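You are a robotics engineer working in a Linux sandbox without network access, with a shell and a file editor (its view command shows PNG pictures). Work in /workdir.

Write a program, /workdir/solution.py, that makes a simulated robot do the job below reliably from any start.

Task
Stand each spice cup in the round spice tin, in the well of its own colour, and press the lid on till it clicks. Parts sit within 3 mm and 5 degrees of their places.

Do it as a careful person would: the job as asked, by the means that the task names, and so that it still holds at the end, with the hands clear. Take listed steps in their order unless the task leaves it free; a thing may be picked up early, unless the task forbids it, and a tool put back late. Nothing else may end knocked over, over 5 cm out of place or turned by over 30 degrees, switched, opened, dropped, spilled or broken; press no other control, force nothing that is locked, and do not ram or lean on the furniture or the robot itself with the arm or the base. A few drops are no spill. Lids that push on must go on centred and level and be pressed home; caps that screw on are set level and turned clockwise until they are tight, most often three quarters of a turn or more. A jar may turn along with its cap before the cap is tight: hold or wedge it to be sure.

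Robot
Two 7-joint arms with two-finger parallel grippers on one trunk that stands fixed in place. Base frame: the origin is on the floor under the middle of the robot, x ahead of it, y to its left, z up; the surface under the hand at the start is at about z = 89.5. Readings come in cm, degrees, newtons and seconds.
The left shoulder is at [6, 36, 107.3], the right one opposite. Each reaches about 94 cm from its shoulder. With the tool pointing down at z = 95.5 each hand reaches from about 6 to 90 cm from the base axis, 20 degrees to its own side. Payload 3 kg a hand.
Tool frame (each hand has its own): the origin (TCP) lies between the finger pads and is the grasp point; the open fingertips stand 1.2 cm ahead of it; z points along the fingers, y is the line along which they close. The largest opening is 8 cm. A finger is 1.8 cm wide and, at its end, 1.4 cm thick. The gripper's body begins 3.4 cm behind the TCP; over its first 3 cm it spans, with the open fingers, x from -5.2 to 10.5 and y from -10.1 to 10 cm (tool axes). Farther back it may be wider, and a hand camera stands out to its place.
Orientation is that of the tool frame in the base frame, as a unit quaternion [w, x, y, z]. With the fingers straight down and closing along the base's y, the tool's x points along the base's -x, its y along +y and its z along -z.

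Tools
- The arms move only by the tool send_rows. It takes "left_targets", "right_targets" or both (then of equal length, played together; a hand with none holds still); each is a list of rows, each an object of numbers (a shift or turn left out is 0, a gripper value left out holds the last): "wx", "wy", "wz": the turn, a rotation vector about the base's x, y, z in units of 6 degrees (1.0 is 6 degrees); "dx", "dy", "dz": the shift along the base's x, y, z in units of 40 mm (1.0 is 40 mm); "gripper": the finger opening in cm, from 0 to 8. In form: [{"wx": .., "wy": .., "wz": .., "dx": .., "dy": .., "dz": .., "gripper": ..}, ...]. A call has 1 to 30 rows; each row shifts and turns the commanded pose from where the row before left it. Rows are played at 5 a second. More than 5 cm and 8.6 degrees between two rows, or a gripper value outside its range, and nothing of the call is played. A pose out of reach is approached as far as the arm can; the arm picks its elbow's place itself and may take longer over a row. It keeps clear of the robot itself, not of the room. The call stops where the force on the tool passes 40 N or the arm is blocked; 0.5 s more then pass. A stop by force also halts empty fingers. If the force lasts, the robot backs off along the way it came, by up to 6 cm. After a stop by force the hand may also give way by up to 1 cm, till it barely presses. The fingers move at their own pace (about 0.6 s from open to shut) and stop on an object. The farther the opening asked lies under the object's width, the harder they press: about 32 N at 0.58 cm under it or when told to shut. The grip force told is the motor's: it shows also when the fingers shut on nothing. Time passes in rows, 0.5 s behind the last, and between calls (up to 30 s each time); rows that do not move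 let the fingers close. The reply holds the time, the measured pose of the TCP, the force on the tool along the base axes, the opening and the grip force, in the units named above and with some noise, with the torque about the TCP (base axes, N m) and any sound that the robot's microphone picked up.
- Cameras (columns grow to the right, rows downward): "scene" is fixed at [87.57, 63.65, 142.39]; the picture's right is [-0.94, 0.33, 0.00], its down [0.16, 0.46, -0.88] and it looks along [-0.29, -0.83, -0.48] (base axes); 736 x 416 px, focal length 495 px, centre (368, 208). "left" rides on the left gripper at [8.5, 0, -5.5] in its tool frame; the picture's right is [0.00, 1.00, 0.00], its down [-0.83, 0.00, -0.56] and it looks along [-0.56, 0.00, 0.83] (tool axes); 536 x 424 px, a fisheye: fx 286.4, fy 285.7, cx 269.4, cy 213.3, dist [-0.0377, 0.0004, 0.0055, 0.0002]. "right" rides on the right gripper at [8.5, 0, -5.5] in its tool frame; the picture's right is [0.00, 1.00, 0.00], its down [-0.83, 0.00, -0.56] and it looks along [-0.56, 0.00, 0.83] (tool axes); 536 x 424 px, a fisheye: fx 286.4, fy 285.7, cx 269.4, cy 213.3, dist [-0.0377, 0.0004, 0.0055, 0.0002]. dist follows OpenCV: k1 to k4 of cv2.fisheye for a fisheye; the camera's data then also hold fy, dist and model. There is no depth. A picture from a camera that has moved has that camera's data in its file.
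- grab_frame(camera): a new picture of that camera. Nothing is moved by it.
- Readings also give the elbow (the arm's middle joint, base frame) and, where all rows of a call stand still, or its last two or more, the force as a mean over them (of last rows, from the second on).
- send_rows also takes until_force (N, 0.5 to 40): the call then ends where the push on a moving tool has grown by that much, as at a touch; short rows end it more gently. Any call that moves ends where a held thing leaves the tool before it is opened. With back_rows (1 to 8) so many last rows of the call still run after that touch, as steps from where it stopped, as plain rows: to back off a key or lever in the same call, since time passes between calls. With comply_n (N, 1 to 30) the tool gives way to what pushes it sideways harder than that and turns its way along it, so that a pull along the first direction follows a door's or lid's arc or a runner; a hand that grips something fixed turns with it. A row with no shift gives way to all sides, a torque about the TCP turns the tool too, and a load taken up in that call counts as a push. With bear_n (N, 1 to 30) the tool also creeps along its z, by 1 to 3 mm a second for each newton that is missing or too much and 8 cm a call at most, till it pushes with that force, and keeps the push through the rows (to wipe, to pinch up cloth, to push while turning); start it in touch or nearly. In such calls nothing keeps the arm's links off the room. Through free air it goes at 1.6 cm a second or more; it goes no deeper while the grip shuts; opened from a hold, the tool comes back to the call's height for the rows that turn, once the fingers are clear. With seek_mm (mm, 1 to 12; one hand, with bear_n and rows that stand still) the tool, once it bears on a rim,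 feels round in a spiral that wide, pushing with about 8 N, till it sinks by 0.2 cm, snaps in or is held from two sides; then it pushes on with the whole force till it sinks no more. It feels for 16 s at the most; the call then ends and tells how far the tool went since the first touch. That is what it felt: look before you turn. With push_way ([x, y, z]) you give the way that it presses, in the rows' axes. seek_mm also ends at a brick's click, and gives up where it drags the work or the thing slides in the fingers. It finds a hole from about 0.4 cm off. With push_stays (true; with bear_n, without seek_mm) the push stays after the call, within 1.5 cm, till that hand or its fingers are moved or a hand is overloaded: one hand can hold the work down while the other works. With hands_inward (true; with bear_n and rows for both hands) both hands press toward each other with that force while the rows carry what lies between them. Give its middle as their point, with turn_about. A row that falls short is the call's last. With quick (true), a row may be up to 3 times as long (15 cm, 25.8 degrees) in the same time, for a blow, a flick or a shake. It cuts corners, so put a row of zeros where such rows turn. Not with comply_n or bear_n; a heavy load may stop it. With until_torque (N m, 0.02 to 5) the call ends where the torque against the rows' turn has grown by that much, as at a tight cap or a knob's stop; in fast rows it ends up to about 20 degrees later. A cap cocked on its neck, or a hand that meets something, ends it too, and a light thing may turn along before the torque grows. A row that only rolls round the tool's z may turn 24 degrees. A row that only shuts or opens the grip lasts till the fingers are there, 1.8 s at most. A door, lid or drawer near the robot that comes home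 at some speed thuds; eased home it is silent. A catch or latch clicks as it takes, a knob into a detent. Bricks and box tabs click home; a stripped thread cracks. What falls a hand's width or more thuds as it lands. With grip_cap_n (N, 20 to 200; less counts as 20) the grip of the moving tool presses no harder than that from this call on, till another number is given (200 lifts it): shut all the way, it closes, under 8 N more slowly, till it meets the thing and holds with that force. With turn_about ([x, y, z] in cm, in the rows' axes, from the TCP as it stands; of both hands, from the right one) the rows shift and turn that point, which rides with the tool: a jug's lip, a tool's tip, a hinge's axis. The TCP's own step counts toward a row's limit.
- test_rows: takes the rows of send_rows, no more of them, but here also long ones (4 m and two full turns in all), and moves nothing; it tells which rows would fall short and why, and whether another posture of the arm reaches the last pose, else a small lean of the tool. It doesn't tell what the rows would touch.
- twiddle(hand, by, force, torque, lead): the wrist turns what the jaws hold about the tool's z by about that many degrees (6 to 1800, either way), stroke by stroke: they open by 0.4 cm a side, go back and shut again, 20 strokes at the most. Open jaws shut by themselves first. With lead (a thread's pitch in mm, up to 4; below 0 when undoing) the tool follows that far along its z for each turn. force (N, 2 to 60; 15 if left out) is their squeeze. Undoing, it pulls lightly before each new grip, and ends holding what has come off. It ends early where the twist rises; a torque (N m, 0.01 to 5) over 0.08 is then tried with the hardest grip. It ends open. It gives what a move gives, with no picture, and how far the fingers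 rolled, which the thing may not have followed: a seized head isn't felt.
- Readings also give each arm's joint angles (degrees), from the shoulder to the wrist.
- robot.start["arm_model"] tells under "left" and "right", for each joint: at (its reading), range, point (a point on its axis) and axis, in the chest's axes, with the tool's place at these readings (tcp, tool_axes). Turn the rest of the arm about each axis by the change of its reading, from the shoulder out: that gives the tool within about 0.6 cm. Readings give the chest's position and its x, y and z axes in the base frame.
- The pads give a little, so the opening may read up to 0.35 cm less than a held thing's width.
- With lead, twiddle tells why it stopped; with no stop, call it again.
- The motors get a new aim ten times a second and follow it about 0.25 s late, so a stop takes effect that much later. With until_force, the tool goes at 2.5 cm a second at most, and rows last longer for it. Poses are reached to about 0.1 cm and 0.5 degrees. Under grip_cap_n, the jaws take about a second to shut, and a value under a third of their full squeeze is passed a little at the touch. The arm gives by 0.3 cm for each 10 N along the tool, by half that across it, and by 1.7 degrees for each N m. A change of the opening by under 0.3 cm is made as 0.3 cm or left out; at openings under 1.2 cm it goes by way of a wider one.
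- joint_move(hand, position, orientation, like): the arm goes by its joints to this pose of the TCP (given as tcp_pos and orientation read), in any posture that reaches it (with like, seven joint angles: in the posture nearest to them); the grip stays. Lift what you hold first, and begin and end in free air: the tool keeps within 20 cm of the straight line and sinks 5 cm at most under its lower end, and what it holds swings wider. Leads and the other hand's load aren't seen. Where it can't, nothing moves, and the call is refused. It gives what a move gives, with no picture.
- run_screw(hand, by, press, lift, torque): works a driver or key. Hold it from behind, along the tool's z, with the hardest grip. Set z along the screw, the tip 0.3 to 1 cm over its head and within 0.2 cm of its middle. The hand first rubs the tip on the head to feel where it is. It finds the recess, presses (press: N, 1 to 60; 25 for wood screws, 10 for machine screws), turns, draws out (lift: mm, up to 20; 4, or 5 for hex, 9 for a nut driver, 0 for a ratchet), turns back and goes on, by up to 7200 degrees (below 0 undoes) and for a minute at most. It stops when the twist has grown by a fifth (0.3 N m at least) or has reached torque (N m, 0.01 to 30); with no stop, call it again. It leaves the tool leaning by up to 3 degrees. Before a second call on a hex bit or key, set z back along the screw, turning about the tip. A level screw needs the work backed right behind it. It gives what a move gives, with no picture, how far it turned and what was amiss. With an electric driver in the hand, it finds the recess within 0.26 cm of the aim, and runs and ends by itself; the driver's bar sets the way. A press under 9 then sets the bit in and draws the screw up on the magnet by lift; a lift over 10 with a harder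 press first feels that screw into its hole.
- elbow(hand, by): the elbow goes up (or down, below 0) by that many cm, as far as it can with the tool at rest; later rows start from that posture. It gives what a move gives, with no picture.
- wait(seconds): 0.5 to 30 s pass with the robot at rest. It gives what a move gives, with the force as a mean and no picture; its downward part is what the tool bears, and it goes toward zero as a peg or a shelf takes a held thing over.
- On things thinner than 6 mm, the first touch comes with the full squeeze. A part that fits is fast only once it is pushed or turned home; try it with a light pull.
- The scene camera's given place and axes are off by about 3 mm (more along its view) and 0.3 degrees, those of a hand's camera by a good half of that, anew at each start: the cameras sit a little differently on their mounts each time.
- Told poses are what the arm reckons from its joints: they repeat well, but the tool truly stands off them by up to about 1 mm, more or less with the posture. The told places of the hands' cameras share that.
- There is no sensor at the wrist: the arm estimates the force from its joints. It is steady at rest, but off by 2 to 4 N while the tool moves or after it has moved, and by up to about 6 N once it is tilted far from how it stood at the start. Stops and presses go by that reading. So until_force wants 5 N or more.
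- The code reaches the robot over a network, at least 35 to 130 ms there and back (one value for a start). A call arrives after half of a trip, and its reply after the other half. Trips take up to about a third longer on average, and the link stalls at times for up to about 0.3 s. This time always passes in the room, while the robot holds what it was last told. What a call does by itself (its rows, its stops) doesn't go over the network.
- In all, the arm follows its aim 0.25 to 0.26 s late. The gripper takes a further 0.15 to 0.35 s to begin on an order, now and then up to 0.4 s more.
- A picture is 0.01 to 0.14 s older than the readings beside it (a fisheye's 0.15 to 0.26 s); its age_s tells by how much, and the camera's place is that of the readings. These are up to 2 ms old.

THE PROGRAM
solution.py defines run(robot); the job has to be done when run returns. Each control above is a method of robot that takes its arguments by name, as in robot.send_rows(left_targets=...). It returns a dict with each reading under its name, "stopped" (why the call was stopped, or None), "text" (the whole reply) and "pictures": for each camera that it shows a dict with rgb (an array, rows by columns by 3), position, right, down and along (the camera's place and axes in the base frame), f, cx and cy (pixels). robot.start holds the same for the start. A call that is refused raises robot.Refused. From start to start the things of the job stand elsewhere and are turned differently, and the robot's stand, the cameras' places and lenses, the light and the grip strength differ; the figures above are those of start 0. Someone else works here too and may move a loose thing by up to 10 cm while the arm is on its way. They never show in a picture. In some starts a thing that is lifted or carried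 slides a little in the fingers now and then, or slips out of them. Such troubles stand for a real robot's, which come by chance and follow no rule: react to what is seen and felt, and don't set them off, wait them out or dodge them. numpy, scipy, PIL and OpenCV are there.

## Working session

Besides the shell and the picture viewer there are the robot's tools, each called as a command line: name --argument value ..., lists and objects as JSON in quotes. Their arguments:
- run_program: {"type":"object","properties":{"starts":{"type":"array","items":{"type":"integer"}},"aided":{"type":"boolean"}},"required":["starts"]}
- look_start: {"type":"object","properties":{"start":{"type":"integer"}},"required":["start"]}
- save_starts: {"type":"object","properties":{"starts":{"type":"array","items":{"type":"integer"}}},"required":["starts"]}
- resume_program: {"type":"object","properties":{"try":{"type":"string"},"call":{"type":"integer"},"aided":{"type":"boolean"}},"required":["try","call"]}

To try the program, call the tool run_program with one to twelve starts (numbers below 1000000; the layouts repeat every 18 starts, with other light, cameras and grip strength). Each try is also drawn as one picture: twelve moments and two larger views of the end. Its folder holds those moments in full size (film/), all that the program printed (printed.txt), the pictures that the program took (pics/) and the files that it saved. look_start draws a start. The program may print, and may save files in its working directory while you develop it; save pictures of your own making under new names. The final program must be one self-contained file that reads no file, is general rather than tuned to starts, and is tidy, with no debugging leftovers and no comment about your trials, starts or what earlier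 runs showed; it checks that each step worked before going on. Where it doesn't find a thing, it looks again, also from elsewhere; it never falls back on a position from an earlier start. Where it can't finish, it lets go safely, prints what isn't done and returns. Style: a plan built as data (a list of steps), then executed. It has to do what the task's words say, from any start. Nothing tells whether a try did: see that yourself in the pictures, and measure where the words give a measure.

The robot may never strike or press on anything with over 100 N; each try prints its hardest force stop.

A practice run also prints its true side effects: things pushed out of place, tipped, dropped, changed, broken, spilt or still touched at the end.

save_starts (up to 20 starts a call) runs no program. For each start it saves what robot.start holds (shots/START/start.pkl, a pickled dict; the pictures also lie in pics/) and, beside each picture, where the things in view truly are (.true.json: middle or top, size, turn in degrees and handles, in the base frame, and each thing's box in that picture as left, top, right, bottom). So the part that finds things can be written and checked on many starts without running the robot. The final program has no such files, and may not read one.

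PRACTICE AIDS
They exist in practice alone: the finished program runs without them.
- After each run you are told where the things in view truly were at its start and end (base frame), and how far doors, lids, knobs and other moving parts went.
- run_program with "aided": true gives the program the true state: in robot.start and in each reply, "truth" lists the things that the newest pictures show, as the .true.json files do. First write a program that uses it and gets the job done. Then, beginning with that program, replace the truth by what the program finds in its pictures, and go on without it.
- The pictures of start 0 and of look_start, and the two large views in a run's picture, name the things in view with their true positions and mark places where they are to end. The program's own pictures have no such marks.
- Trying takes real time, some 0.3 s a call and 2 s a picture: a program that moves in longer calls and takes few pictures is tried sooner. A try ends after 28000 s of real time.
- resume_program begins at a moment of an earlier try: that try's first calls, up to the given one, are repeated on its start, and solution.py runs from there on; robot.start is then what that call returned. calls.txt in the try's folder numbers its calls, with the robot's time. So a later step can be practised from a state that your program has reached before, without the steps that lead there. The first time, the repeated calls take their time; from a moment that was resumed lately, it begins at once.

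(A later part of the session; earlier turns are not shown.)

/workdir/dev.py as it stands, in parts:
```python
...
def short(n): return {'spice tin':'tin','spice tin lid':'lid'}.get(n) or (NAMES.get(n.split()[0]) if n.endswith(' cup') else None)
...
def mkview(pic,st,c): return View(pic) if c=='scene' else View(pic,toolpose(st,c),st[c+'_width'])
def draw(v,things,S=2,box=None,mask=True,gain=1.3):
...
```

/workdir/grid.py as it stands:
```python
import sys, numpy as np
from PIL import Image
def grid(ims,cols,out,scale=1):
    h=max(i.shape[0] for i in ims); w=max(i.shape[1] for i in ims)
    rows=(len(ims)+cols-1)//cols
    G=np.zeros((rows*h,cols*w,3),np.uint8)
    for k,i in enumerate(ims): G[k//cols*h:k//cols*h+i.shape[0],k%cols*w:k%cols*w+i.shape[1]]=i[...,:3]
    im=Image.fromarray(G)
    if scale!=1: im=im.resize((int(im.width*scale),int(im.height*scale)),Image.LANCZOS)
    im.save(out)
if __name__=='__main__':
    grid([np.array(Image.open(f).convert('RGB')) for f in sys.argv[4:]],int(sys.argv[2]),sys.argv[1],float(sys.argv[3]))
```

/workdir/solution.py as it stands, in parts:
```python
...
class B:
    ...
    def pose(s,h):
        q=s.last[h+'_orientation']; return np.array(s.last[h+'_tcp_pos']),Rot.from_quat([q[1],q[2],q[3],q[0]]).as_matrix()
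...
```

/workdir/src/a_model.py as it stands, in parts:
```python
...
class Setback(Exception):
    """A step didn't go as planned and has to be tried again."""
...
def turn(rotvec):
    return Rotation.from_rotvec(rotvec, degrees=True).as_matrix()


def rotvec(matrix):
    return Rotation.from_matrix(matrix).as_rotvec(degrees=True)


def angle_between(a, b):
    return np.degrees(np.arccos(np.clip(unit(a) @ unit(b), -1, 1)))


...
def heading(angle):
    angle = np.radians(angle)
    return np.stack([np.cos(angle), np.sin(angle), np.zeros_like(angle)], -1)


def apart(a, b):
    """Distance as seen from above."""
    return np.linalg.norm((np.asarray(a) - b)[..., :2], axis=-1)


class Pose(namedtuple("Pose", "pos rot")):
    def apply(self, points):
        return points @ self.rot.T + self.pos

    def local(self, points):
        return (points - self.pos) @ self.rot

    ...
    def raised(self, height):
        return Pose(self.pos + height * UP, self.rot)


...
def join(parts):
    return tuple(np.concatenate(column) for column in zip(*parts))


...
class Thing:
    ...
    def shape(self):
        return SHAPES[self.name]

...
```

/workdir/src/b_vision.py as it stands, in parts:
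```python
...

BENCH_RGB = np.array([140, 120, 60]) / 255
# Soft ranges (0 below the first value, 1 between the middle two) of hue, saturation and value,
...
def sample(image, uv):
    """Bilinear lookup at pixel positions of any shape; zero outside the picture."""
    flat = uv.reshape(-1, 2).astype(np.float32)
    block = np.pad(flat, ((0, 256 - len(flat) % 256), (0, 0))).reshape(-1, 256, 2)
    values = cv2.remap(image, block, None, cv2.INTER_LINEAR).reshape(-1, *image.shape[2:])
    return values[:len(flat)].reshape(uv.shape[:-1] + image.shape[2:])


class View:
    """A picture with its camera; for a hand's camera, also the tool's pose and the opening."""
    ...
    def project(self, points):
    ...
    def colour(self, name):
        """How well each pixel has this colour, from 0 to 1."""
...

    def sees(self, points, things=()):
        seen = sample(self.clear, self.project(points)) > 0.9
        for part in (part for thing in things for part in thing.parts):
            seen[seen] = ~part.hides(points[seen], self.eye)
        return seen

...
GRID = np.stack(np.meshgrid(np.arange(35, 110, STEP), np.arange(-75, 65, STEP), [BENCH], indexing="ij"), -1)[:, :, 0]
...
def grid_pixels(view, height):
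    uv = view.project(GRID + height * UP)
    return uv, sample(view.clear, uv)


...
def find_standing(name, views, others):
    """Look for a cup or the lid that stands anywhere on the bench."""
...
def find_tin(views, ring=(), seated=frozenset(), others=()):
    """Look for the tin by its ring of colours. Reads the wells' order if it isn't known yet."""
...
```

View /workdir/view/close.png

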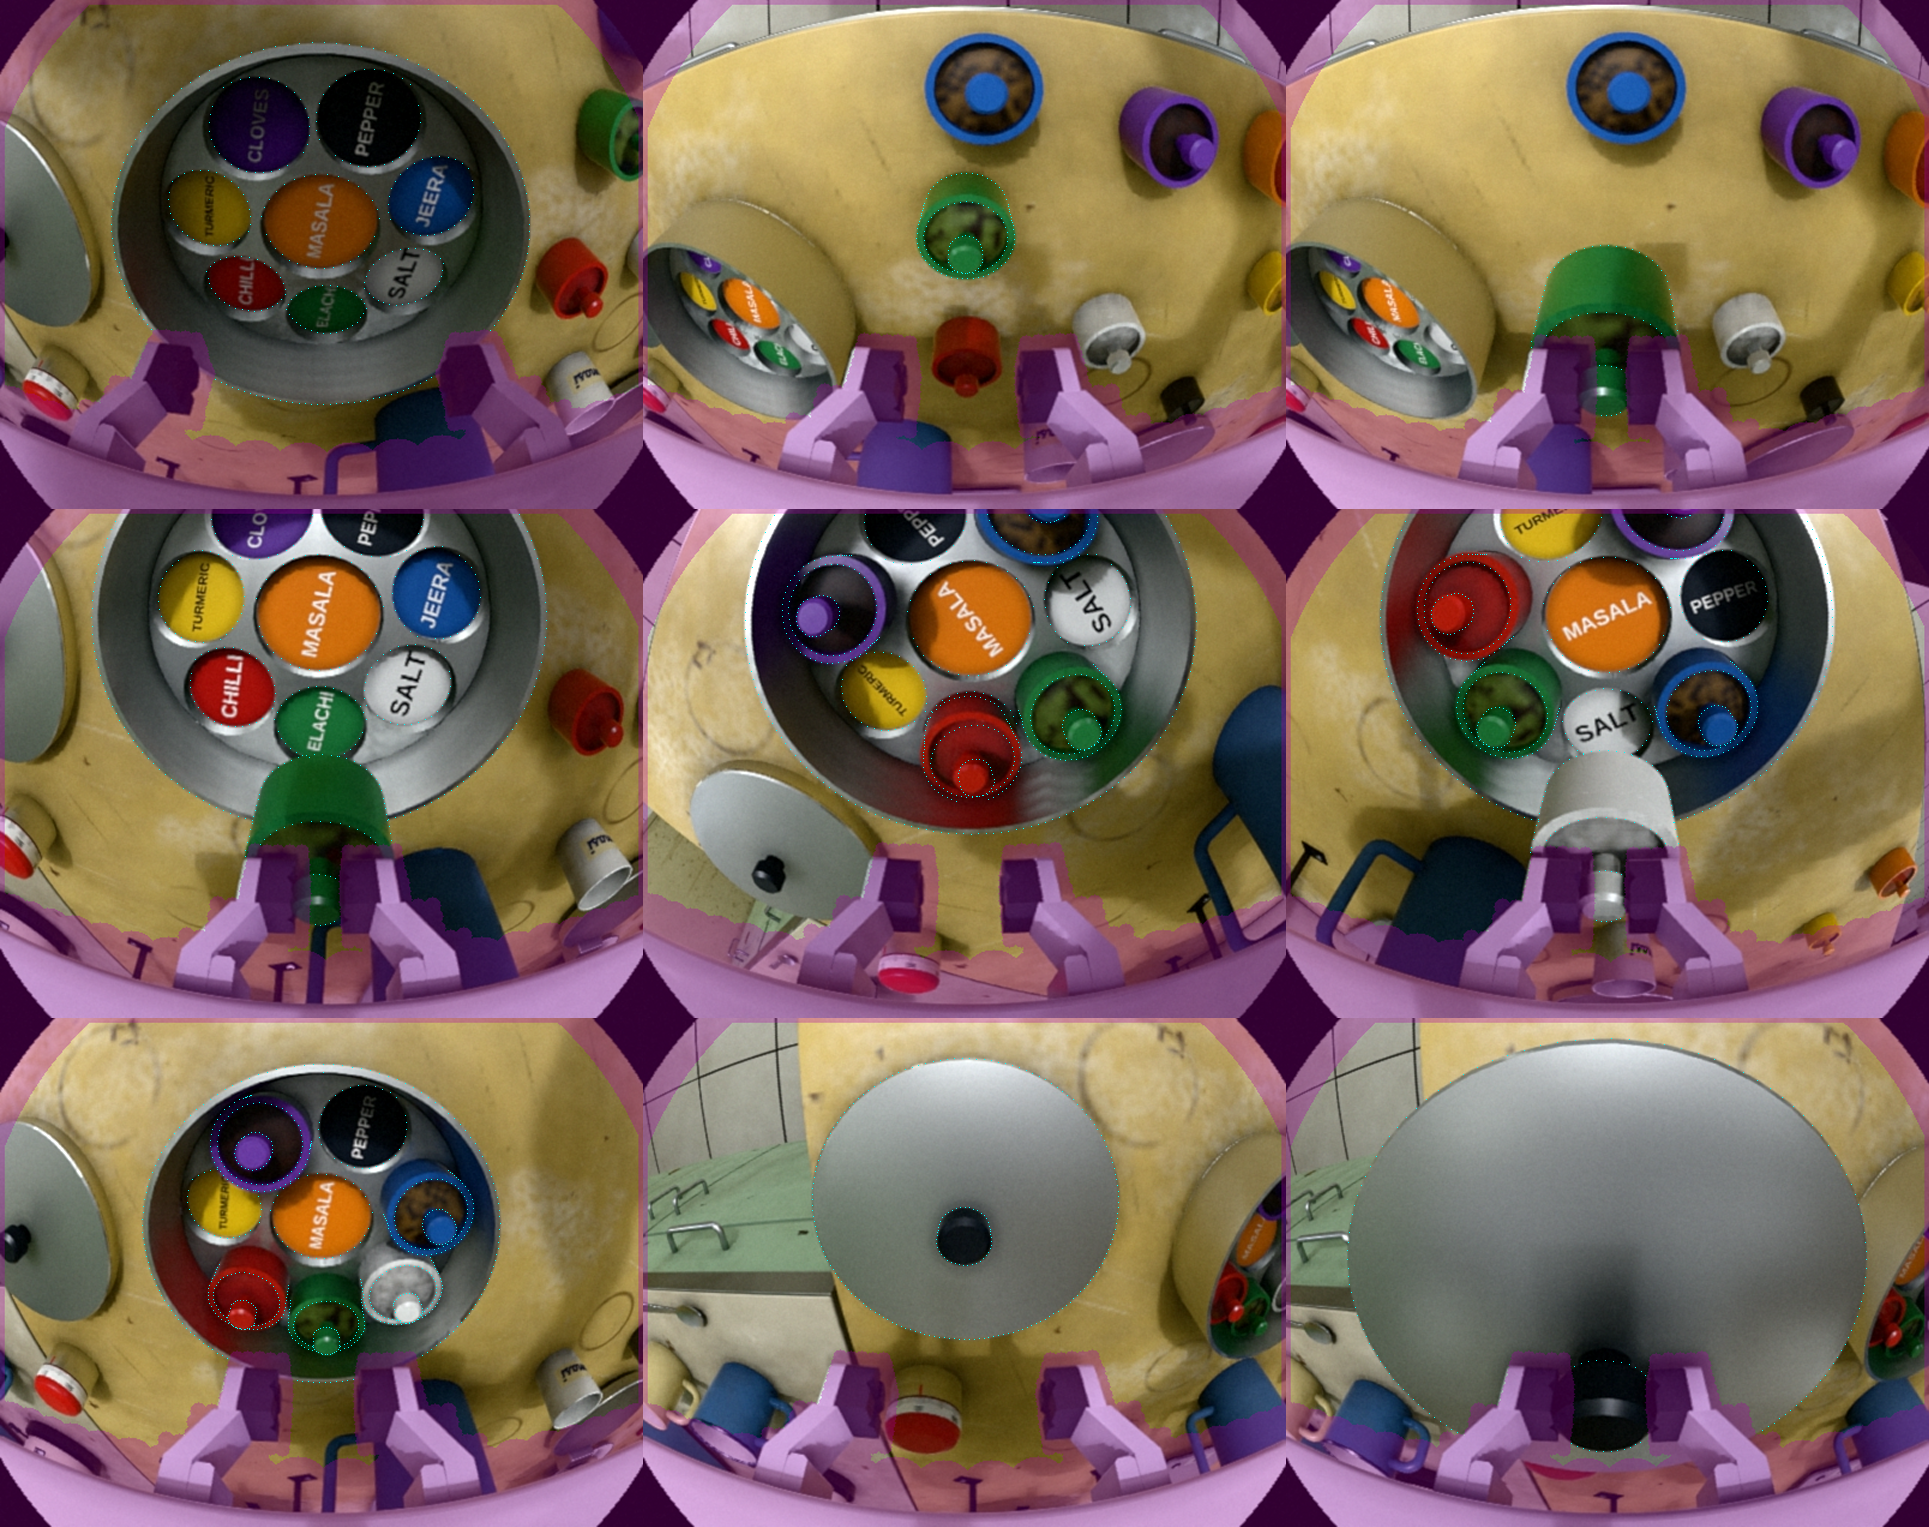

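```bash
cd /workdir && cat > src/c_arms.py <<'E'


# ---------------------------------------------------------------- the arms

DOWN = np.diag([-1.0, 1.0, -1.0])
SHOULDERS = {hand: np.array([6, 36 * side, 107.3]) for hand, side in SIDE.items()}
WRIST_BACK, WRIST_ASIDE, WRIST_REACH = 20.7, 8.8, 70.8
ROLL_RANGE = 135                                   # the last joint's travel to either side of its middle
STILL = [{"dx": 0.0}] * 3                          # rows in which the arm settles


def tool_rot(yaw, tilt=0.0):
    """Fingers down, leaning by tilt away from the camera, which is on the robot's side at yaw 0."""
    return turn(yaw * UP) @ turn([0, -tilt, 0]) @ DOWN


def middle_yaw(hand, pos):
    x, y = (pos - SHOULDERS[hand])[:2]
    return np.degrees(np.arctan2(y, x)) - 45 * SIDE[hand]


def yaw_of(hand, pose):
    """The tool's yaw, counted so that it never passes the stop of the last joint."""
    middle = middle_yaw(hand, pose.pos)
    return middle + (np.degrees(np.arctan2(-pose.rot[0, 1], pose.rot[1, 1])) - middle + 180) % 360 - 180


def in_reach(hand, pose):
    x, y, z = pose.local(SHOULDERS[hand])
    return (np.hypot(np.hypot(x, y) - WRIST_ASIDE, z + WRIST_BACK) < WRIST_REACH
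            and abs(yaw_of(hand, pose) - middle_yaw(hand, pose.pos)) < ROLL_RANGE)


def straight_path(hand, start, goal, stride):
    """Poses from start to goal, in steps of at most `stride` that begin and end gently."""
    yaws = yaw_of(hand, start), yaw_of(hand, goal)
    first, last = (turn(-yaw * UP) @ pose.rot for yaw, pose in zip(yaws, (start, goal)))
    lean = rotvec(last @ first.T)
    needed = max(np.linalg.norm(goal.pos - start.pos) / stride, np.hypot(yaws[1] - yaws[0], np.linalg.norm(lean)) / 8)
    count = np.arange(1, int(needed) + 4)
    steps = np.minimum(np.minimum(count, count[::-1]), 3)
    return [Pose(start.pos + s * (goal.pos - start.pos),
                 turn(np.interp(s, (0, 1), yaws) * UP) @ turn(s * lean) @ first)
            for s in np.r_[0, steps.cumsum()] / steps.sum()]


class Arms:
    """Both arms, with their newest readings."""

    def __init__(self, robot):
        self.robot, self.readings = robot, robot.start

    def tool(self, hand):
        w, x, y, z = self.readings[f"{hand}_orientation"]
        return Pose(np.array(self.readings[f"{hand}_tcp_pos"], float), Rotation.from_quat([x, y, z, w]).as_matrix())

    def width(self, hand):
        return self.readings[f"{hand}_width"]

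    def view(self, hand, picture):
        return View(picture, self.tool(hand), self.width(hand))

    def look(self, hand):
        return self.view(hand, self.robot.grab_frame(camera=hand)["pictures"][hand])

    def send(self, hand, rows, **options):
        """Play rows; returns why they were stopped, if they were."""
        for first in range(0, len(rows), 30):
            try:
                self.readings = self.robot.send_rows(**{f"{hand}_targets": rows[first:first + 30]}, **options)
            except self.robot.Refused as refusal:
                raise Setback(f"the robot refused a move ({refusal})") from None
            if self.readings["stopped"]:
                return self.readings["stopped"]
        return None

    def rows(self, hand, goals, stride):
        rows, start = [], self.tool(hand)
        for goal in goals:
            path = straight_path(hand, start, goal, stride)
            for a, b in zip(path, path[1:]):
                values = *((b.pos - a.pos) / 4), *(rotvec(b.rot @ a.rot.T) / 6)
                rows.append(dict(zip(("dx", "dy", "dz", "wx", "wy", "wz"), map(float, values))))
            start = goal
        return rows

    def go(self, hand, *goals, stride=3.5):
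        """Through free air, by way of some poses to the last, and come to rest there."""
        for _ in range(2):
            stopped = self.send(hand, self.rows(hand, goals, stride) + STILL)
            if stopped:
                raise Setback(f"the {hand} arm was stopped ({stopped})")
            goals, tool = goals[-1:], self.tool(hand)
            if np.linalg.norm(tool.pos - goals[0].pos) < 0.4 and np.linalg.norm(rotvec(tool.rot @ goals[0].rot.T)) < 1.5:
                return
        raise Setback(f"the {hand} arm fell short")

    def lower(self, hand, depth, force=7, stride=0.4):
        """Straight down until something pushes back; returns whether something did."""
        return bool(self.send(hand, self.rows(hand, [self.tool(hand).raised(-depth)], stride), until_force=force))

    def grip(self, hand, width):
        self.send(hand, [{"gripper": float(width)}])
E
cat > mk.py <<'E'
import glob,sys
src=''.join(open(f).read() for f in sorted(glob.glob('/workdir/src/[a-y]_*.py')))
for t in sys.argv[1:]: src+='\n\n'+open('/workdir/'+t).read()
open('/workdir/solution.py','w').write(src)
compile(src,'s','exec'); print(len(src.split('\n')),'lines')
E
cat > tail_log.py <<'E'
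import pickle as _pickle, time as _time
np.set_printoptions(suppress=True,precision=2,linewidth=200)
class _Logged:
    def __init__(s,robot):
        s._r=robot; s.start=robot.start; s.Refused=robot.Refused; s.last=robot.start; s.n=0
        s.log=[('start',c,dict(pictures={c:robot.start['pictures'][c]},truth=robot.start.get('truth')),s._st()) for c in ('left','right','scene')]
    def _st(s): return {k:v for k,v in s.last.items() if k not in('pictures',)}
    def grab_frame(s,camera):
        r=s._r.grab_frame(camera=camera); s.n+=1; s.log.append((f'call{s.n}',camera,dict(r),s._st())); print(f'   [{s.n}] pic {len(s.log)-1} {camera}'); return r
    def __getattr__(s,k):
        def f(**kw):
            r=getattr(s._r,k)(**kw); s.n+=1
            if k!='test_rows': s.last=r
            h='left' if 'left_targets' in kw or kw.get('hand')=='left' else 'right'
            ex=[l[:130] for l in r['text'].split('\n') if not l.startswith(('left_','right_','chest','clock','stops so far')) and 'joints allow' not in l and l.strip()]
            print(f'   [{s.n}] t={r.get("clock")} {h[0]} n={len(kw.get(h+"_targets",[]))}',r.get(h+'_tcp_pos'),'w',r.get(h+'_width'),'F',r.get(h+'_contact_force'),{a:b for a,b in kw.items() if 'targets' not in a} or '',ex or '')
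            return r
        return f
_run=run
def run(robot):
    r=_Logged(robot)
    try: _run(r)
    finally:
        for e in r.log:
            p=e[2]['pictures'][e[1]]=dict(e[2]['pictures'][e[1]]); p['rgb']=cv2.imencode('.png',p['rgb'])[1]
        _pickle.dump(r.log,open('log.pkl','wb')); print('cpu',_time.process_time())
E
cat > tail_survey.py <<'E'
def run(robot):
    arms=Arms(robot)
    P=lambda x,y,z,yaw,t=0: Pose(np.array([x,y,z],float),tool_rot(yaw,t))
    arms.go('left',P(48,52,118,0))
    for p in [P(60,-40,114,0),P(77,-32,112,70),P(72,-8,114,0)]:
        arms.go('right',p); arms.look('right')
    arms.go('right',P(48,-52,118,0)); arms.look('right')
    for p in [P(77,28,112,-70),P(64,12,114,0)]:
        arms.go('left',p); arms.look('left')
    arms.go('left',P(48,52,118,0)); arms.look('left'); robot.grab_frame(camera='scene')
E
cat >> dev.py <<'E'
def loadlog(p):
    L=pickle.load(open(glob.glob(f'/workdir/runs/{p}*/log.pkl')[0],'rb'))
    for e in L:
        q=e[2]['pictures'][e[1]]
        if q['rgb'].ndim<3: q['rgb']=cv2.imdecode(q['rgb'],1)
    return L
def logview(e): return mkview(e[2]['pictures'][e[1]],e[3],e[1])
E
python mk.py tail_survey.py tail_log.py; df -h /workdir | tail -1
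```

```text
720 lines
/dev/vda        252G  1.6G   80G   2% /
```

run_program --starts '[8,11,3,9]'

```text
start 8: the program ran to its end; ended at 29 s after 16 calls; force stops 0; side effects: none; picture: runs/005_start8/film.png
truly, at the start (base frame, cm): spice tin middle [62.5, -11.1, 92.3], turned -89.0 degrees; turmeric cup middle [62.1, 29.0, 91.9], turned -67.0 degrees; chilli cup middle [79.9, -3.4, 91.9], turned 23.0 degrees; elachi cup middle [58.4, 11.4, 91.9], turned -111.0 degrees; salt cup middle [77.6, 29.7, 91.9], turned -87.0 degrees; jeera cup middle [56.9, 3.9, 91.9], turned -90.0 degrees; pepper cup middle [81.8, -16.9, 91.9], turned -2.0 degrees; cloves cup middle [72.2, 5.0, 91.9], turned -89.0 degrees; masala cup middle [70.2, 16.6, 91.9], turned -6.0 degrees; spice tin lid middle [64.3, -35.3, 91.5], turned -29.0 degrees; dial middle [85.0, -39.0, 94.3], turned to 0.0 degrees (shut 0.0, open 355.0); filter tap middle [101.1, -25.0, 108.7], turned to -0.0 degrees (shut 0.0, open 50.0); kitchen timer middle [85.0, -39.0, 91.2], turned -90.0 degrees; cup of amasi starter middle [85.0, 13.0, 92.8], turned -90.0 degrees; water jug middle [90.0, -4.3, 97.0], turned 90.0 degrees; third bench drawer middle [72.9, 26.2, 76.2], slid to 0.0 (shut 0.0, open 39.0)
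truly, at the end (base frame, cm): spice tin middle [62.5, -11.1, 92.3], turned -89.0 degrees; turmeric cup middle [62.1, 29.0, 91.9], turned -67.0 degrees; chilli cup middle [79.9, -3.4, 91.9], turned 23.0 degrees; elachi cup middle [58.4, 11.4, 91.9], turned -111.0 degrees; salt cup middle [77.6, 29.7, 91.9], turned -87.0 degrees; jeera cup middle [56.9, 3.9, 91.9], turned -90.0 degrees; pepper cup middle [81.8, -16.9, 91.9], turned -2.0 degrees; cloves cup middle [72.2, 5.0, 91.9], turned -89.0 degrees; masala cup middle [70.2, 16.6, 91.9], turned -6.0 degrees; spice tin lid middle [64.3, -35.3, 91.5], turned -29.0 degrees; teaspoon middle [77.5, -67.3, 89.8], turned 90.0 degrees
truly, parts that move: dial turns from 0 (shut) to 355 (open) degrees: 0 at the start, 0 to 0 on the way, 0 at the end; filter tap turns from 0 (shut) to 50 (open) degrees: -0 at the start, -0 to -0 on the way, -0 at the end; third bench drawer slides from 0 (shut) to 390 (open) mm: 0 at the start, 0 to 0 on the way, 0 at the end; fourth bench drawer slides from 0 (shut) to 390 (open) mm: 0 at the start, 0 to 0 on the way, 0 at the end; roti press lid turns from 0 (shut) to 100 (open) degrees: 100 at the start, 100 to 100 on the way, 100 at the end
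   [1] t=3.2 l n=13 [47.95, 51.97, 117.97] w 7.99 F [-0.3, 0.4, -0.3]  
   [2] t=5.9 r n=11 [59.98, -39.99, 114.03] w 7.99 F [0.7, -1.0, 0.5]  
   [3] pic 3 right
   [4] t=9.4 r n=14 [76.96, -31.96, 111.93] w 7.99 F [0.1, -1.4, -0.2]  
   [5] pic 4 right
   [6] t=12.8 r n=14 [72.03, -8.02, 113.98] w 7.99 F [-0.8, -2.2, 0.8]  
   [7] pic 5 right
   [8] t=17.5 r n=20 [48.02, -51.98, 118.03] w 7.99 F [0.1, -2.2, -0.1]  
   [9] pic 6 right
   [10] t=21.3 l n=16 [77.03, 28.04, 111.99] w 7.99 F [0.2, -0.8, 0.6]  
   [11] pic 7 left
   [12] t=24.8 l n=14 [63.98, 12.02, 114.03] w 7.99 F [1.2, 0.1, -1.4]  
   [13] pic 8 left
   [14] t=29.0 l n=18 [47.97, 52.02, 118.02] w 7.99 F [0.2, -1.1, -2.2]  
   [15] pic 9 left
   [16] pic 10 scene
cpu 1.139924211

start 11: the program ran to its end; ended at 29 s after 16 calls; force stops 0; side effects: none; picture: runs/005_start11/film.png
truly, at the start (base frame, cm): spice tin middle [73.4, -10.9, 92.3], turned -100.0 degrees; turmeric cup middle [67.9, 19.8, 91.9], turned 5.0 degrees; chilli cup middle [92.5, -17.6, 91.9], turned -161.0 degrees; elachi cup middle [64.3, 11.3, 91.9], turned -159.0 degrees; salt cup middle [71.5, 29.7, 91.9], turned 91.0 degrees; jeera cup middle [67.8, 3.7, 91.9], turned -87.0 degrees; pepper cup middle [74.2, 10.5, 91.9], turned -88.0 degrees; cloves cup middle [82.5, 7.9, 91.9], turned -131.0 degrees; masala cup middle [77.4, 17.9, 91.9], turned -86.0 degrees; spice tin lid middle [77.0, -33.9, 91.5], turned 0.0 degrees
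truly, at the end (base frame, cm): spice tin middle [73.4, -10.9, 92.3], turned -100.0 degrees; turmeric cup middle [67.9, 19.8, 91.9], turned 5.0 degrees; chilli cup middle [92.5, -17.6, 91.9], turned -161.0 degrees; elachi cup middle [64.3, 11.3, 91.9], turned -159.0 degrees; salt cup middle [71.5, 29.7, 91.9], turned 91.0 degrees; jeera cup middle [67.8, 3.7, 91.9], turned -87.0 degrees; pepper cup middle [74.2, 10.5, 91.9], turned -88.0 degrees; cloves cup middle [82.5, 7.9, 91.9], turned -131.0 degrees; masala cup middle [77.4, 17.9, 91.9], turned -86.0 degrees; spice tin lid middle [77.0, -33.9, 91.5], turned 0.0 degrees
truly, parts that move: dial turns from 0 (shut) to 355 (open) degrees: 0 at the start, 0 to 0 on the way, 0 at the end; filter tap turns from 0 (shut) to 50 (open) degrees: -0 at the start, -0 to -0 on the way, -0 at the end; fourth bench drawer slides from 0 (shut) to 390 (open) mm: 0 at the start, 0 to 0 on the way, 0 at the end; third bench drawer slides from 0 (shut) to 390 (open) mm: 0 at the start, 0 to 0 on the way, 0 at the end
   [1] t=3.4 l n=14 [47.96, 51.94, 117.97] w 8.0 F [0.8, -1.7, -0.6]  
   [2] t=5.9 r n=10 [59.96, -40.01, 114.0] w 8.0 F [0.3, 1.1, 0.9]  
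   [3] pic 3 right
   [4] t=9.4 r n=14 [76.95, -32.01, 112.04] w 8.0 F [0.7, 0.2, 0.7]  
   [5] pic 4 right
   [6] t=12.9 r n=14 [72.08, -7.93, 113.99] w 8.0 F [-0.2, -0.8, -1.0]  
   [7] pic 5 right
   [8] t=17.5 r n=20 [47.93, -52.08, 118.02] w 8.0 F [-0.7, -0.5, -0.2]  
   [9] pic 6 right
   [10] t=21.4 l n=16 [77.0, 28.02, 112.03] w 8.0 F [0.2, 0.3, 0.6]  
   [11] pic 7 left
   [12] t=24.9 l n=14 [64.09, 11.99, 114.04] w 8.0 F [-0.3, 1.0, 0.2]  
   [13] pic 8 left
   [14] t=29.1 l n=18 [47.92, 52.05, 117.91] w 8.0 F [1.0, -0.8, -0.4]  
   [15] pic 9 left
   [16] pic 10 scene
cpu 1.376429681

start 3: the program ran to its end; ended at 29 s after 16 calls; force stops 0; side effects: none; picture: runs/005_start3/film.png
truly, at the start (base frame, cm): spice tin middle [66.0, -15.5, 92.3], turned -90.0 degrees; turmeric cup middle [56.5, 21.6, 91.9], turned -162.0 degrees; chilli cup middle [64.1, 6.5, 91.9], turned 168.0 degrees; elachi cup middle [56.8, 8.6, 91.9], turned -104.0 degrees; salt cup middle [53.5, -13.1, 91.9], turned -85.0 degrees; jeera cup middle [70.9, 22.9, 91.9], turned -50.0 degrees; pepper cup middle [54.1, -0.6, 91.9], turned -5.0 degrees; cloves cup middle [66.2, -2.5, 91.9], turned 84.0 degrees; masala cup middle [75.7, 4.8, 91.9], turned -90.0 degrees; spice tin lid middle [69.5, -37.1, 91.5], turned 2.0 degrees; dial middle [85.0, -44.0, 94.3], turned to 0.0 degrees (shut 0.0, open 355.0); cup of amasi starter middle [85.0, 8.0, 92.8], turned -90.0 degrees; filter tap middle [101.1, -30.0, 108.7], turned to -0.0 degrees (shut 0.0, open 50.0); kitchen timer middle [85.0, -44.0, 91.2], turned -90.0 degrees; water jug middle [90.0, -9.3, 97.0], turned 90.0 degrees; third bench drawer middle [72.9, 21.2, 76.2], slid to 0.0 (shut 0.0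, open 39.0)
truly, at the end (base frame, cm): spice tin middle [66.0, -15.5, 92.3], turned -90.0 degrees; turmeric cup middle [56.5, 21.6, 91.9], turned -162.0 degrees; chilli cup middle [64.1, 6.5, 91.9], turned 168.0 degrees; elachi cup middle [56.8, 8.6, 91.9], turned -104.0 degrees; salt cup middle [53.5, -13.1, 91.9], turned -85.0 degrees; jeera cup middle [70.9, 22.9, 91.9], turned -50.0 degrees; pepper cup middle [54.1, -0.6, 91.9], turned -5.0 degrees; cloves cup middle [66.2, -2.5, 91.9], turned 84.0 degrees; masala cup middle [75.7, 4.8, 91.9], turned -90.0 degrees; spice tin lid middle [69.5, -37.1, 91.5], turned 2.0 degrees; teaspoon middle [77.5, -72.3, 89.8], turned 90.0 degrees; dial middle [85.0, -44.0, 94.3], turned to 0.0 degrees (shut 0.0, open 355.0); enamel mug middle [85.0, 55.9, 93.8], turned 90.0 degrees
truly, parts that move: dial turns from 0 (shut) to 355 (open) degrees: 0 at the start, 0 to 0 on the way, 0 at the end; filter tap turns from 0 (shut) to 50 (open) degrees: -0 at the start, -0 to -0 on the way, -0 at the end; third bench drawer slides from 0 (shut) to 390 (open) mm: 0 at the start, 0 to 0 on the way, 0 at the end; fourth bench drawer slides from 0 (shut) to 390 (open) mm: 0 at the start, 0 to 0 on the way, 0 at the end; roti press lid turns from 0 (shut) to 100 (open) degrees: 100 at the start, 100 to 100 on the way, 100 at the end
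   [1] t=3.4 l n=14 [48.0, 52.04, 118.01] w 8.02 F [3.1, 1.2, 1.3]  
   [2] t=5.9 r n=10 [60.01, -39.97, 114.01] w 8.02 F [-0.6, -0.1, 0.2]  
   [3] pic 3 right
   [4] t=9.4 r n=14 [77.02, -32.0, 111.98] w 8.02 F [-0.8, -0.3, -0.1]  
   [5] pic 4 right
   [6] t=12.8 r n=14 [72.01, -7.93, 114.0] w 8.02 F [-1.6, -1.2, -0.7]  
   [7] pic 5 right
   [8] t=17.5 r n=20 [47.98, -52.07, 118.03] w 8.02 F [0.1, -0.8, -0.3]  
   [9] pic 6 right
   [10] t=21.4 l n=16 [77.03, 28.07, 112.03] w 8.02 F [-0.2, 2.3, -0.2]  
   [11] pic 7 left
   [12] t=24.8 l n=14 [63.99, 11.9, 114.08] w 8.02 F [2.4, 3.2, -0.9]  
   [13] pic 8 left
   [14] t=29.1 l n=18 [48.01, 51.96, 117.98] w 8.02 F [2.0, 0.2, -1.4]  
   [15] pic 9 left
   [16] pic 10 scene
cpu 1.449751603

start 9: the program ran to its end; ended at 31 s after 16 calls; force stops 0; side effects: none; picture: runs/005_start9/film.png
truly, at the start (base frame, cm): spice tin middle [76.0, -10.5, 92.3], turned -90.0 degrees; turmeric cup middle [62.0, -2.8, 91.9], turned -20.0 degrees; chilli cup middle [78.5, 16.1, 91.9], turned 142.0 degrees; elachi cup middle [75.5, 24.5, 91.9], turned -179.0 degrees; salt cup middle [67.3, 25.9, 91.9], turned -144.0 degrees; jeera cup middle [66.7, 5.8, 91.9], turned -53.0 degrees; pepper cup middle [86.7, 4.9, 91.9], turned -167.0 degrees; cloves cup middle [76.4, 7.7, 91.9], turned -106.0 degrees; masala cup middle [86.2, 30.4, 91.9], turned -48.0 degrees; spice tin lid middle [73.8, -31.6, 91.5], turned 79.0 degrees
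truly, at the end (base frame, cm): spice tin middle [76.0, -10.5, 92.3], turned -90.0 degrees; turmeric cup middle [62.0, -2.8, 91.9], turned -20.0 degrees; chilli cup middle [78.5, 16.1, 91.9], turned 142.0 degrees; elachi cup middle [75.5, 24.5, 91.9], turned -179.0 degrees; salt cup middle [67.3, 25.9, 91.9], turned -144.0 degrees; jeera cup middle [66.7, 5.8, 91.9], turned -53.0 degrees; pepper cup middle [86.7, 4.9, 91.9], turned -167.0 degrees; cloves cup middle [76.4, 7.7, 91.9], turned -106.0 degrees; masala cup middle [86.2, 30.4, 91.9], turned -48.0 degrees; spice tin lid middle [73.8, -31.6, 91.5], turned 79.0 degrees
truly, parts that move: dial turns from 0 (shut) to 355 (open) degrees: 0 at the start, 0 to 0 on the way, 0 at the end; filter tap turns from 0 (shut) to 50 (open) degrees: -0 at the start, -0 to -0 on the way, -0 at the end; fourth bench drawer slides from 0 (shut) to 390 (open) mm: 0 at the start, 0 to 0 on the way, 0 at the end; third bench drawer slides from 0 (shut) to 390 (open) mm: 0 at the start, 0 to 0 on the way, 0 at the end
   [1] t=3.2 l n=13 [47.98, 52.02, 118.01] w 8.0 F [-0.1, -0.1, -2.6]  
   [2] t=6.3 r n=12 [60.0, -39.97, 113.99] w 8.0 F [0.2, -0.1, 0.6]  
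   [3] pic 3 right
   [4] t=9.9 r n=14 [77.04, -31.99, 111.96] w 8.0 F [0.4, 0.0, 0.1]  
   [5] pic 4 right
   [6] t=13.6 r n=14 [71.95, -7.96, 114.08] w 8.0 F [0.2, 0.2, 0.5]  
   [7] pic 5 right
   [8] t=18.6 r n=20 [47.94, -52.04, 117.96] w 8.0 F [0.4, 0.6, 1.1]  
   [9] pic 6 right
   [10] t=22.7 l n=16 [77.0, 28.0, 111.95] w 8.0 F [-1.2, -0.9, -2.3]  
   [11] pic 7 left
   [12] t=26.4 l n=14 [64.07, 11.96, 114.04] w 8.0 F [-0.2, -0.6, -1.8]  
   [13] pic 8 left
   [14] t=30.8 l n=18 [47.94, 52.03, 117.88] w 8.0 F [1.0, -1.0, -2.0]  
   [15] pic 9 left
   [16] pic 10 scene
cpu 1.326641903
```

```bash
cd /workdir && python - <<'E'
s=open('tail_log.py').read()
s=s.replace("class _Logged:","_f=open('trace.txt','w')\n_print=print\ndef _note(*a): _print(*a,file=_f,flush=True)\ndef print(*a): _print(*a); _note(*a)\nclass _Logged:")
s=s.replace("print(f'   [","_note(f'   [").replace("print('cpu'","_note('cpu'")
open('tail_log.py','w').write(s)
E
cat > t_sv.py <<'E'
from dev import *
ims=[]
for p in ('005_start8','005_start11'):
    L=loadlog(p)
    for k in (3,4,5,7,8):
        v=logview(L[k]); im=draw(v,[],1); b=v.colour('bench')<.5; im[b]=im[b]*.75+[0,0,60]; ims.append(im)
    ims.append(cv2.resize(L[10][2]['pictures']['scene']['rgb'],(536,424)))
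grid(ims,3,'view/sv.png',1)
E
python t_sv.py
```

```text
(no output)
```

View /workdir/view/sv.png

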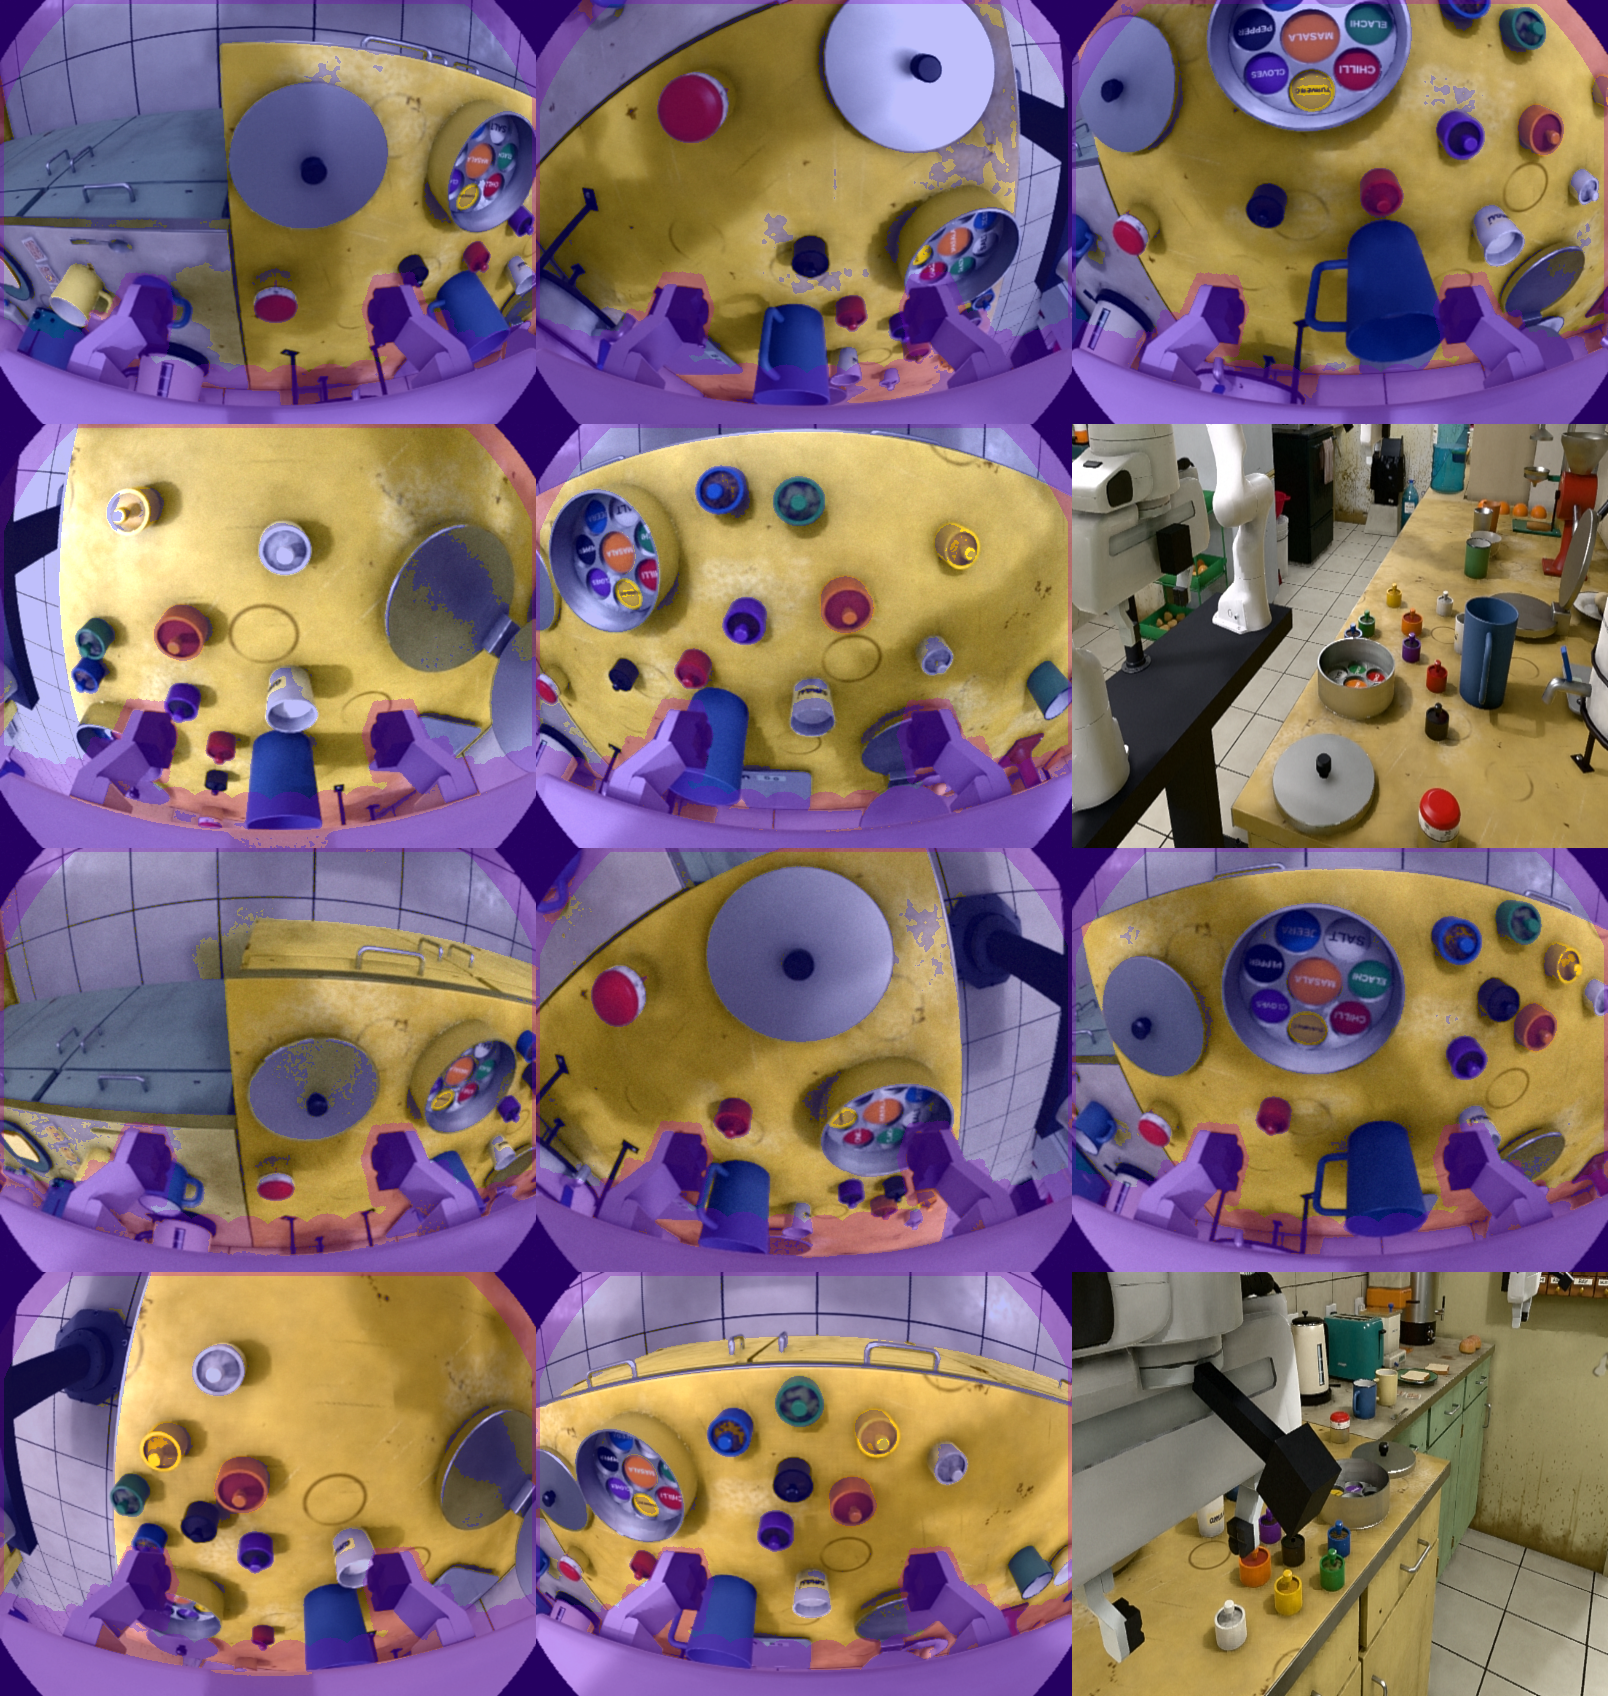

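```bash
cd /workdir && python - <<'E'
b=open('src/b_vision.py').read()
b=b.replace('''    def sees(self, points, things=()):
        seen = sample(self.clear, self.project(points)) > 0.9
''','''    def clear_of(self, things):
        """Like `clear`, but also without the pixels that these things cover."""
        clear = self.clear.copy()
        for thing in things:
            hull = thing.shape.hull[:, None]
            outline = thing.pose.apply((hull[..., :1] + 0.5) * heading(np.arange(0, 360, 15)) + hull[..., 1:] * UP * 1.1)
            if angle_between(thing.middle - self.eye, self.axes[2]) < 80:
                cv2.fillConvexPoly(clear, cv2.convexHull(self.project(outline.reshape(-1, 3)).astype(np.int32)), 0)
        return clear

    def sees(self, points, things=()):
        seen = (sample(self.clear, self.project(points)) > 0.9) & (np.linalg.norm(points - self.eye, axis=-1) < SIGHT)
''')
b=b.replace('''BENCH_RGB = ''','''SIGHT = 55                                         # farther off, a cup is too small to be told
BENCH_RGB = ''',1)
b=b.replace('''    return uv, sample(view.clear, uv)
''','''    return uv, view.sees(GRID + height * UP).astype(np.float32)
''')
b+='''

class Clutter:
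    """What else stands on the bench: the cells of 1 cm that always show against something other than it."""
    CELLS = np.stack(np.meshgrid(np.arange(45, 105), np.arange(-65, 60), BENCH + np.arange(1, 19), indexing="ij"), -1)

    def __init__(self, views, things):
        self.solid = np.ones(self.CELLS.shape[:3], bool)
        votes = sum(sample(view.clear_of(things) * (1 - view.colour("bench")), view.project(self.CELLS)) > 0.7
                    for view in views)
        self.solid = votes >= 2
        for view in views:
            self.carve(view, things)

    def carve(self, view, things):
        bench = view.clear_of(things) * view.colour("bench")
        self.solid[self.solid] = sample(bench, view.project(self.CELLS[self.solid])) < 0.7
        self.gaps = None

    def distance(self, points):
        if self.gaps is None:
            self.gaps = ndimage.distance_transform_edt(~self.solid)
        cells = np.moveaxis(points - self.CELLS[0, 0, 0], -1, 0)
        return ndimage.map_coordinates(self.gaps, cells, order=1, cval=99) - 0.5
'''
open('src/b_vision.py','w').write(b)
E
cat > t_cl.py <<'E'
from dev import *
ims=[]
def truth0(i):
    T={}
    for c in ['scene','left','right']:
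        for t in json.load(open(f'shots/{i}/pics/000_{c}.true.json'))['things']: T[short(t['name']) or t['name']]=t
    return T
def hmap(cl,things,S=6):
    h=(cl.solid*np.arange(1,19)).max(2); n=cl.solid.sum(2); lo=np.where(cl.solid,np.arange(1,19),99).min(2)
    im=cv2.applyColorMap((h*14).astype(np.uint8),cv2.COLORMAP_JET)[...,::-1].copy(); im[h==0]=255
    im[(lo>2)&(h>0)]=im[(lo>2)&(h>0)]*.4+150
    im=cv2.resize(im,None,fx=S,fy=S,interpolation=cv2.INTER_NEAREST)
    for t in things:
        cv2.circle(im,(int((t.pos[1]+65.5)*S),int((t.pos[0]-44.5)*S)),int(t.shape.radius*S),(0,0,0),1)
    return im
if __name__=='__main__':
  for i in (8,11,3,9):
    L=loadlog(f'005_start{i}'); T=truth0(i); t0=time.time()
    views=[logview(L[k]) for k in (0,1,3,4,5,7,8)]
    tin=find_tin(views); oth=[tin.thing]; print(i,'tin %.2f'%tin.score,end=' ')
    for n in ('lid',)+CUPS:
        f=find_standing(n,views,oth[:2]); oth.append(f.thing)
        print(n[:3],'%.2f/%.1f'%(f.score,apart(f.thing.pos[:2],T[n]['centre'][:2])) if f.thing else None,end=' ')
    t1=time.time(); cl=Clutter(views,oth); print('%.1f %.1f'%(t1-t0,time.time()-t1))
    ims.append(hmap(cl,oth))
  grid(ims,2,'view/cl.png',1)
E
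python t_cl.py
```

```text
8 tin 0.84 lid 0.76/0.1 yel 0.68/0.3 red 0.78/0.2 gre 0.83/0.3 blu 0.77/0.3 pur 0.83/0.3 bla 0.68/0.2 whi 0.82/0.2 ora 0.90/0.2 10.5 0.1
11 tin 0.89 lid 0.81/0.3 yel 0.73/0.3 red 0.76/0.2 gre 0.80/0.2 blu 0.82/0.3 pur 0.79/0.3 bla 0.66/0.3 whi 0.84/0.2 ora 0.82/0.2 10.9 0.1
3 tin 0.86 lid 0.89/0.1 yel 0.65/0.1 red 0.85/0.1 gre 0.85/0.1 blu 0.84/0.1 pur 0.84/0.0 bla 0.78/0.1 whi 0.67/0.0 ora 0.89/0.1 10.9 0.1
9 tin 0.82 lid 0.76/0.1 yel 0.60/0.2 red 0.77/0.2 gre 0.79/0.3 blu 0.69/0.1 pur 0.77/0.2 bla 0.70/0.2 whi 0.81/0.3 ora 0.77/0.4 9.1 0.1
```

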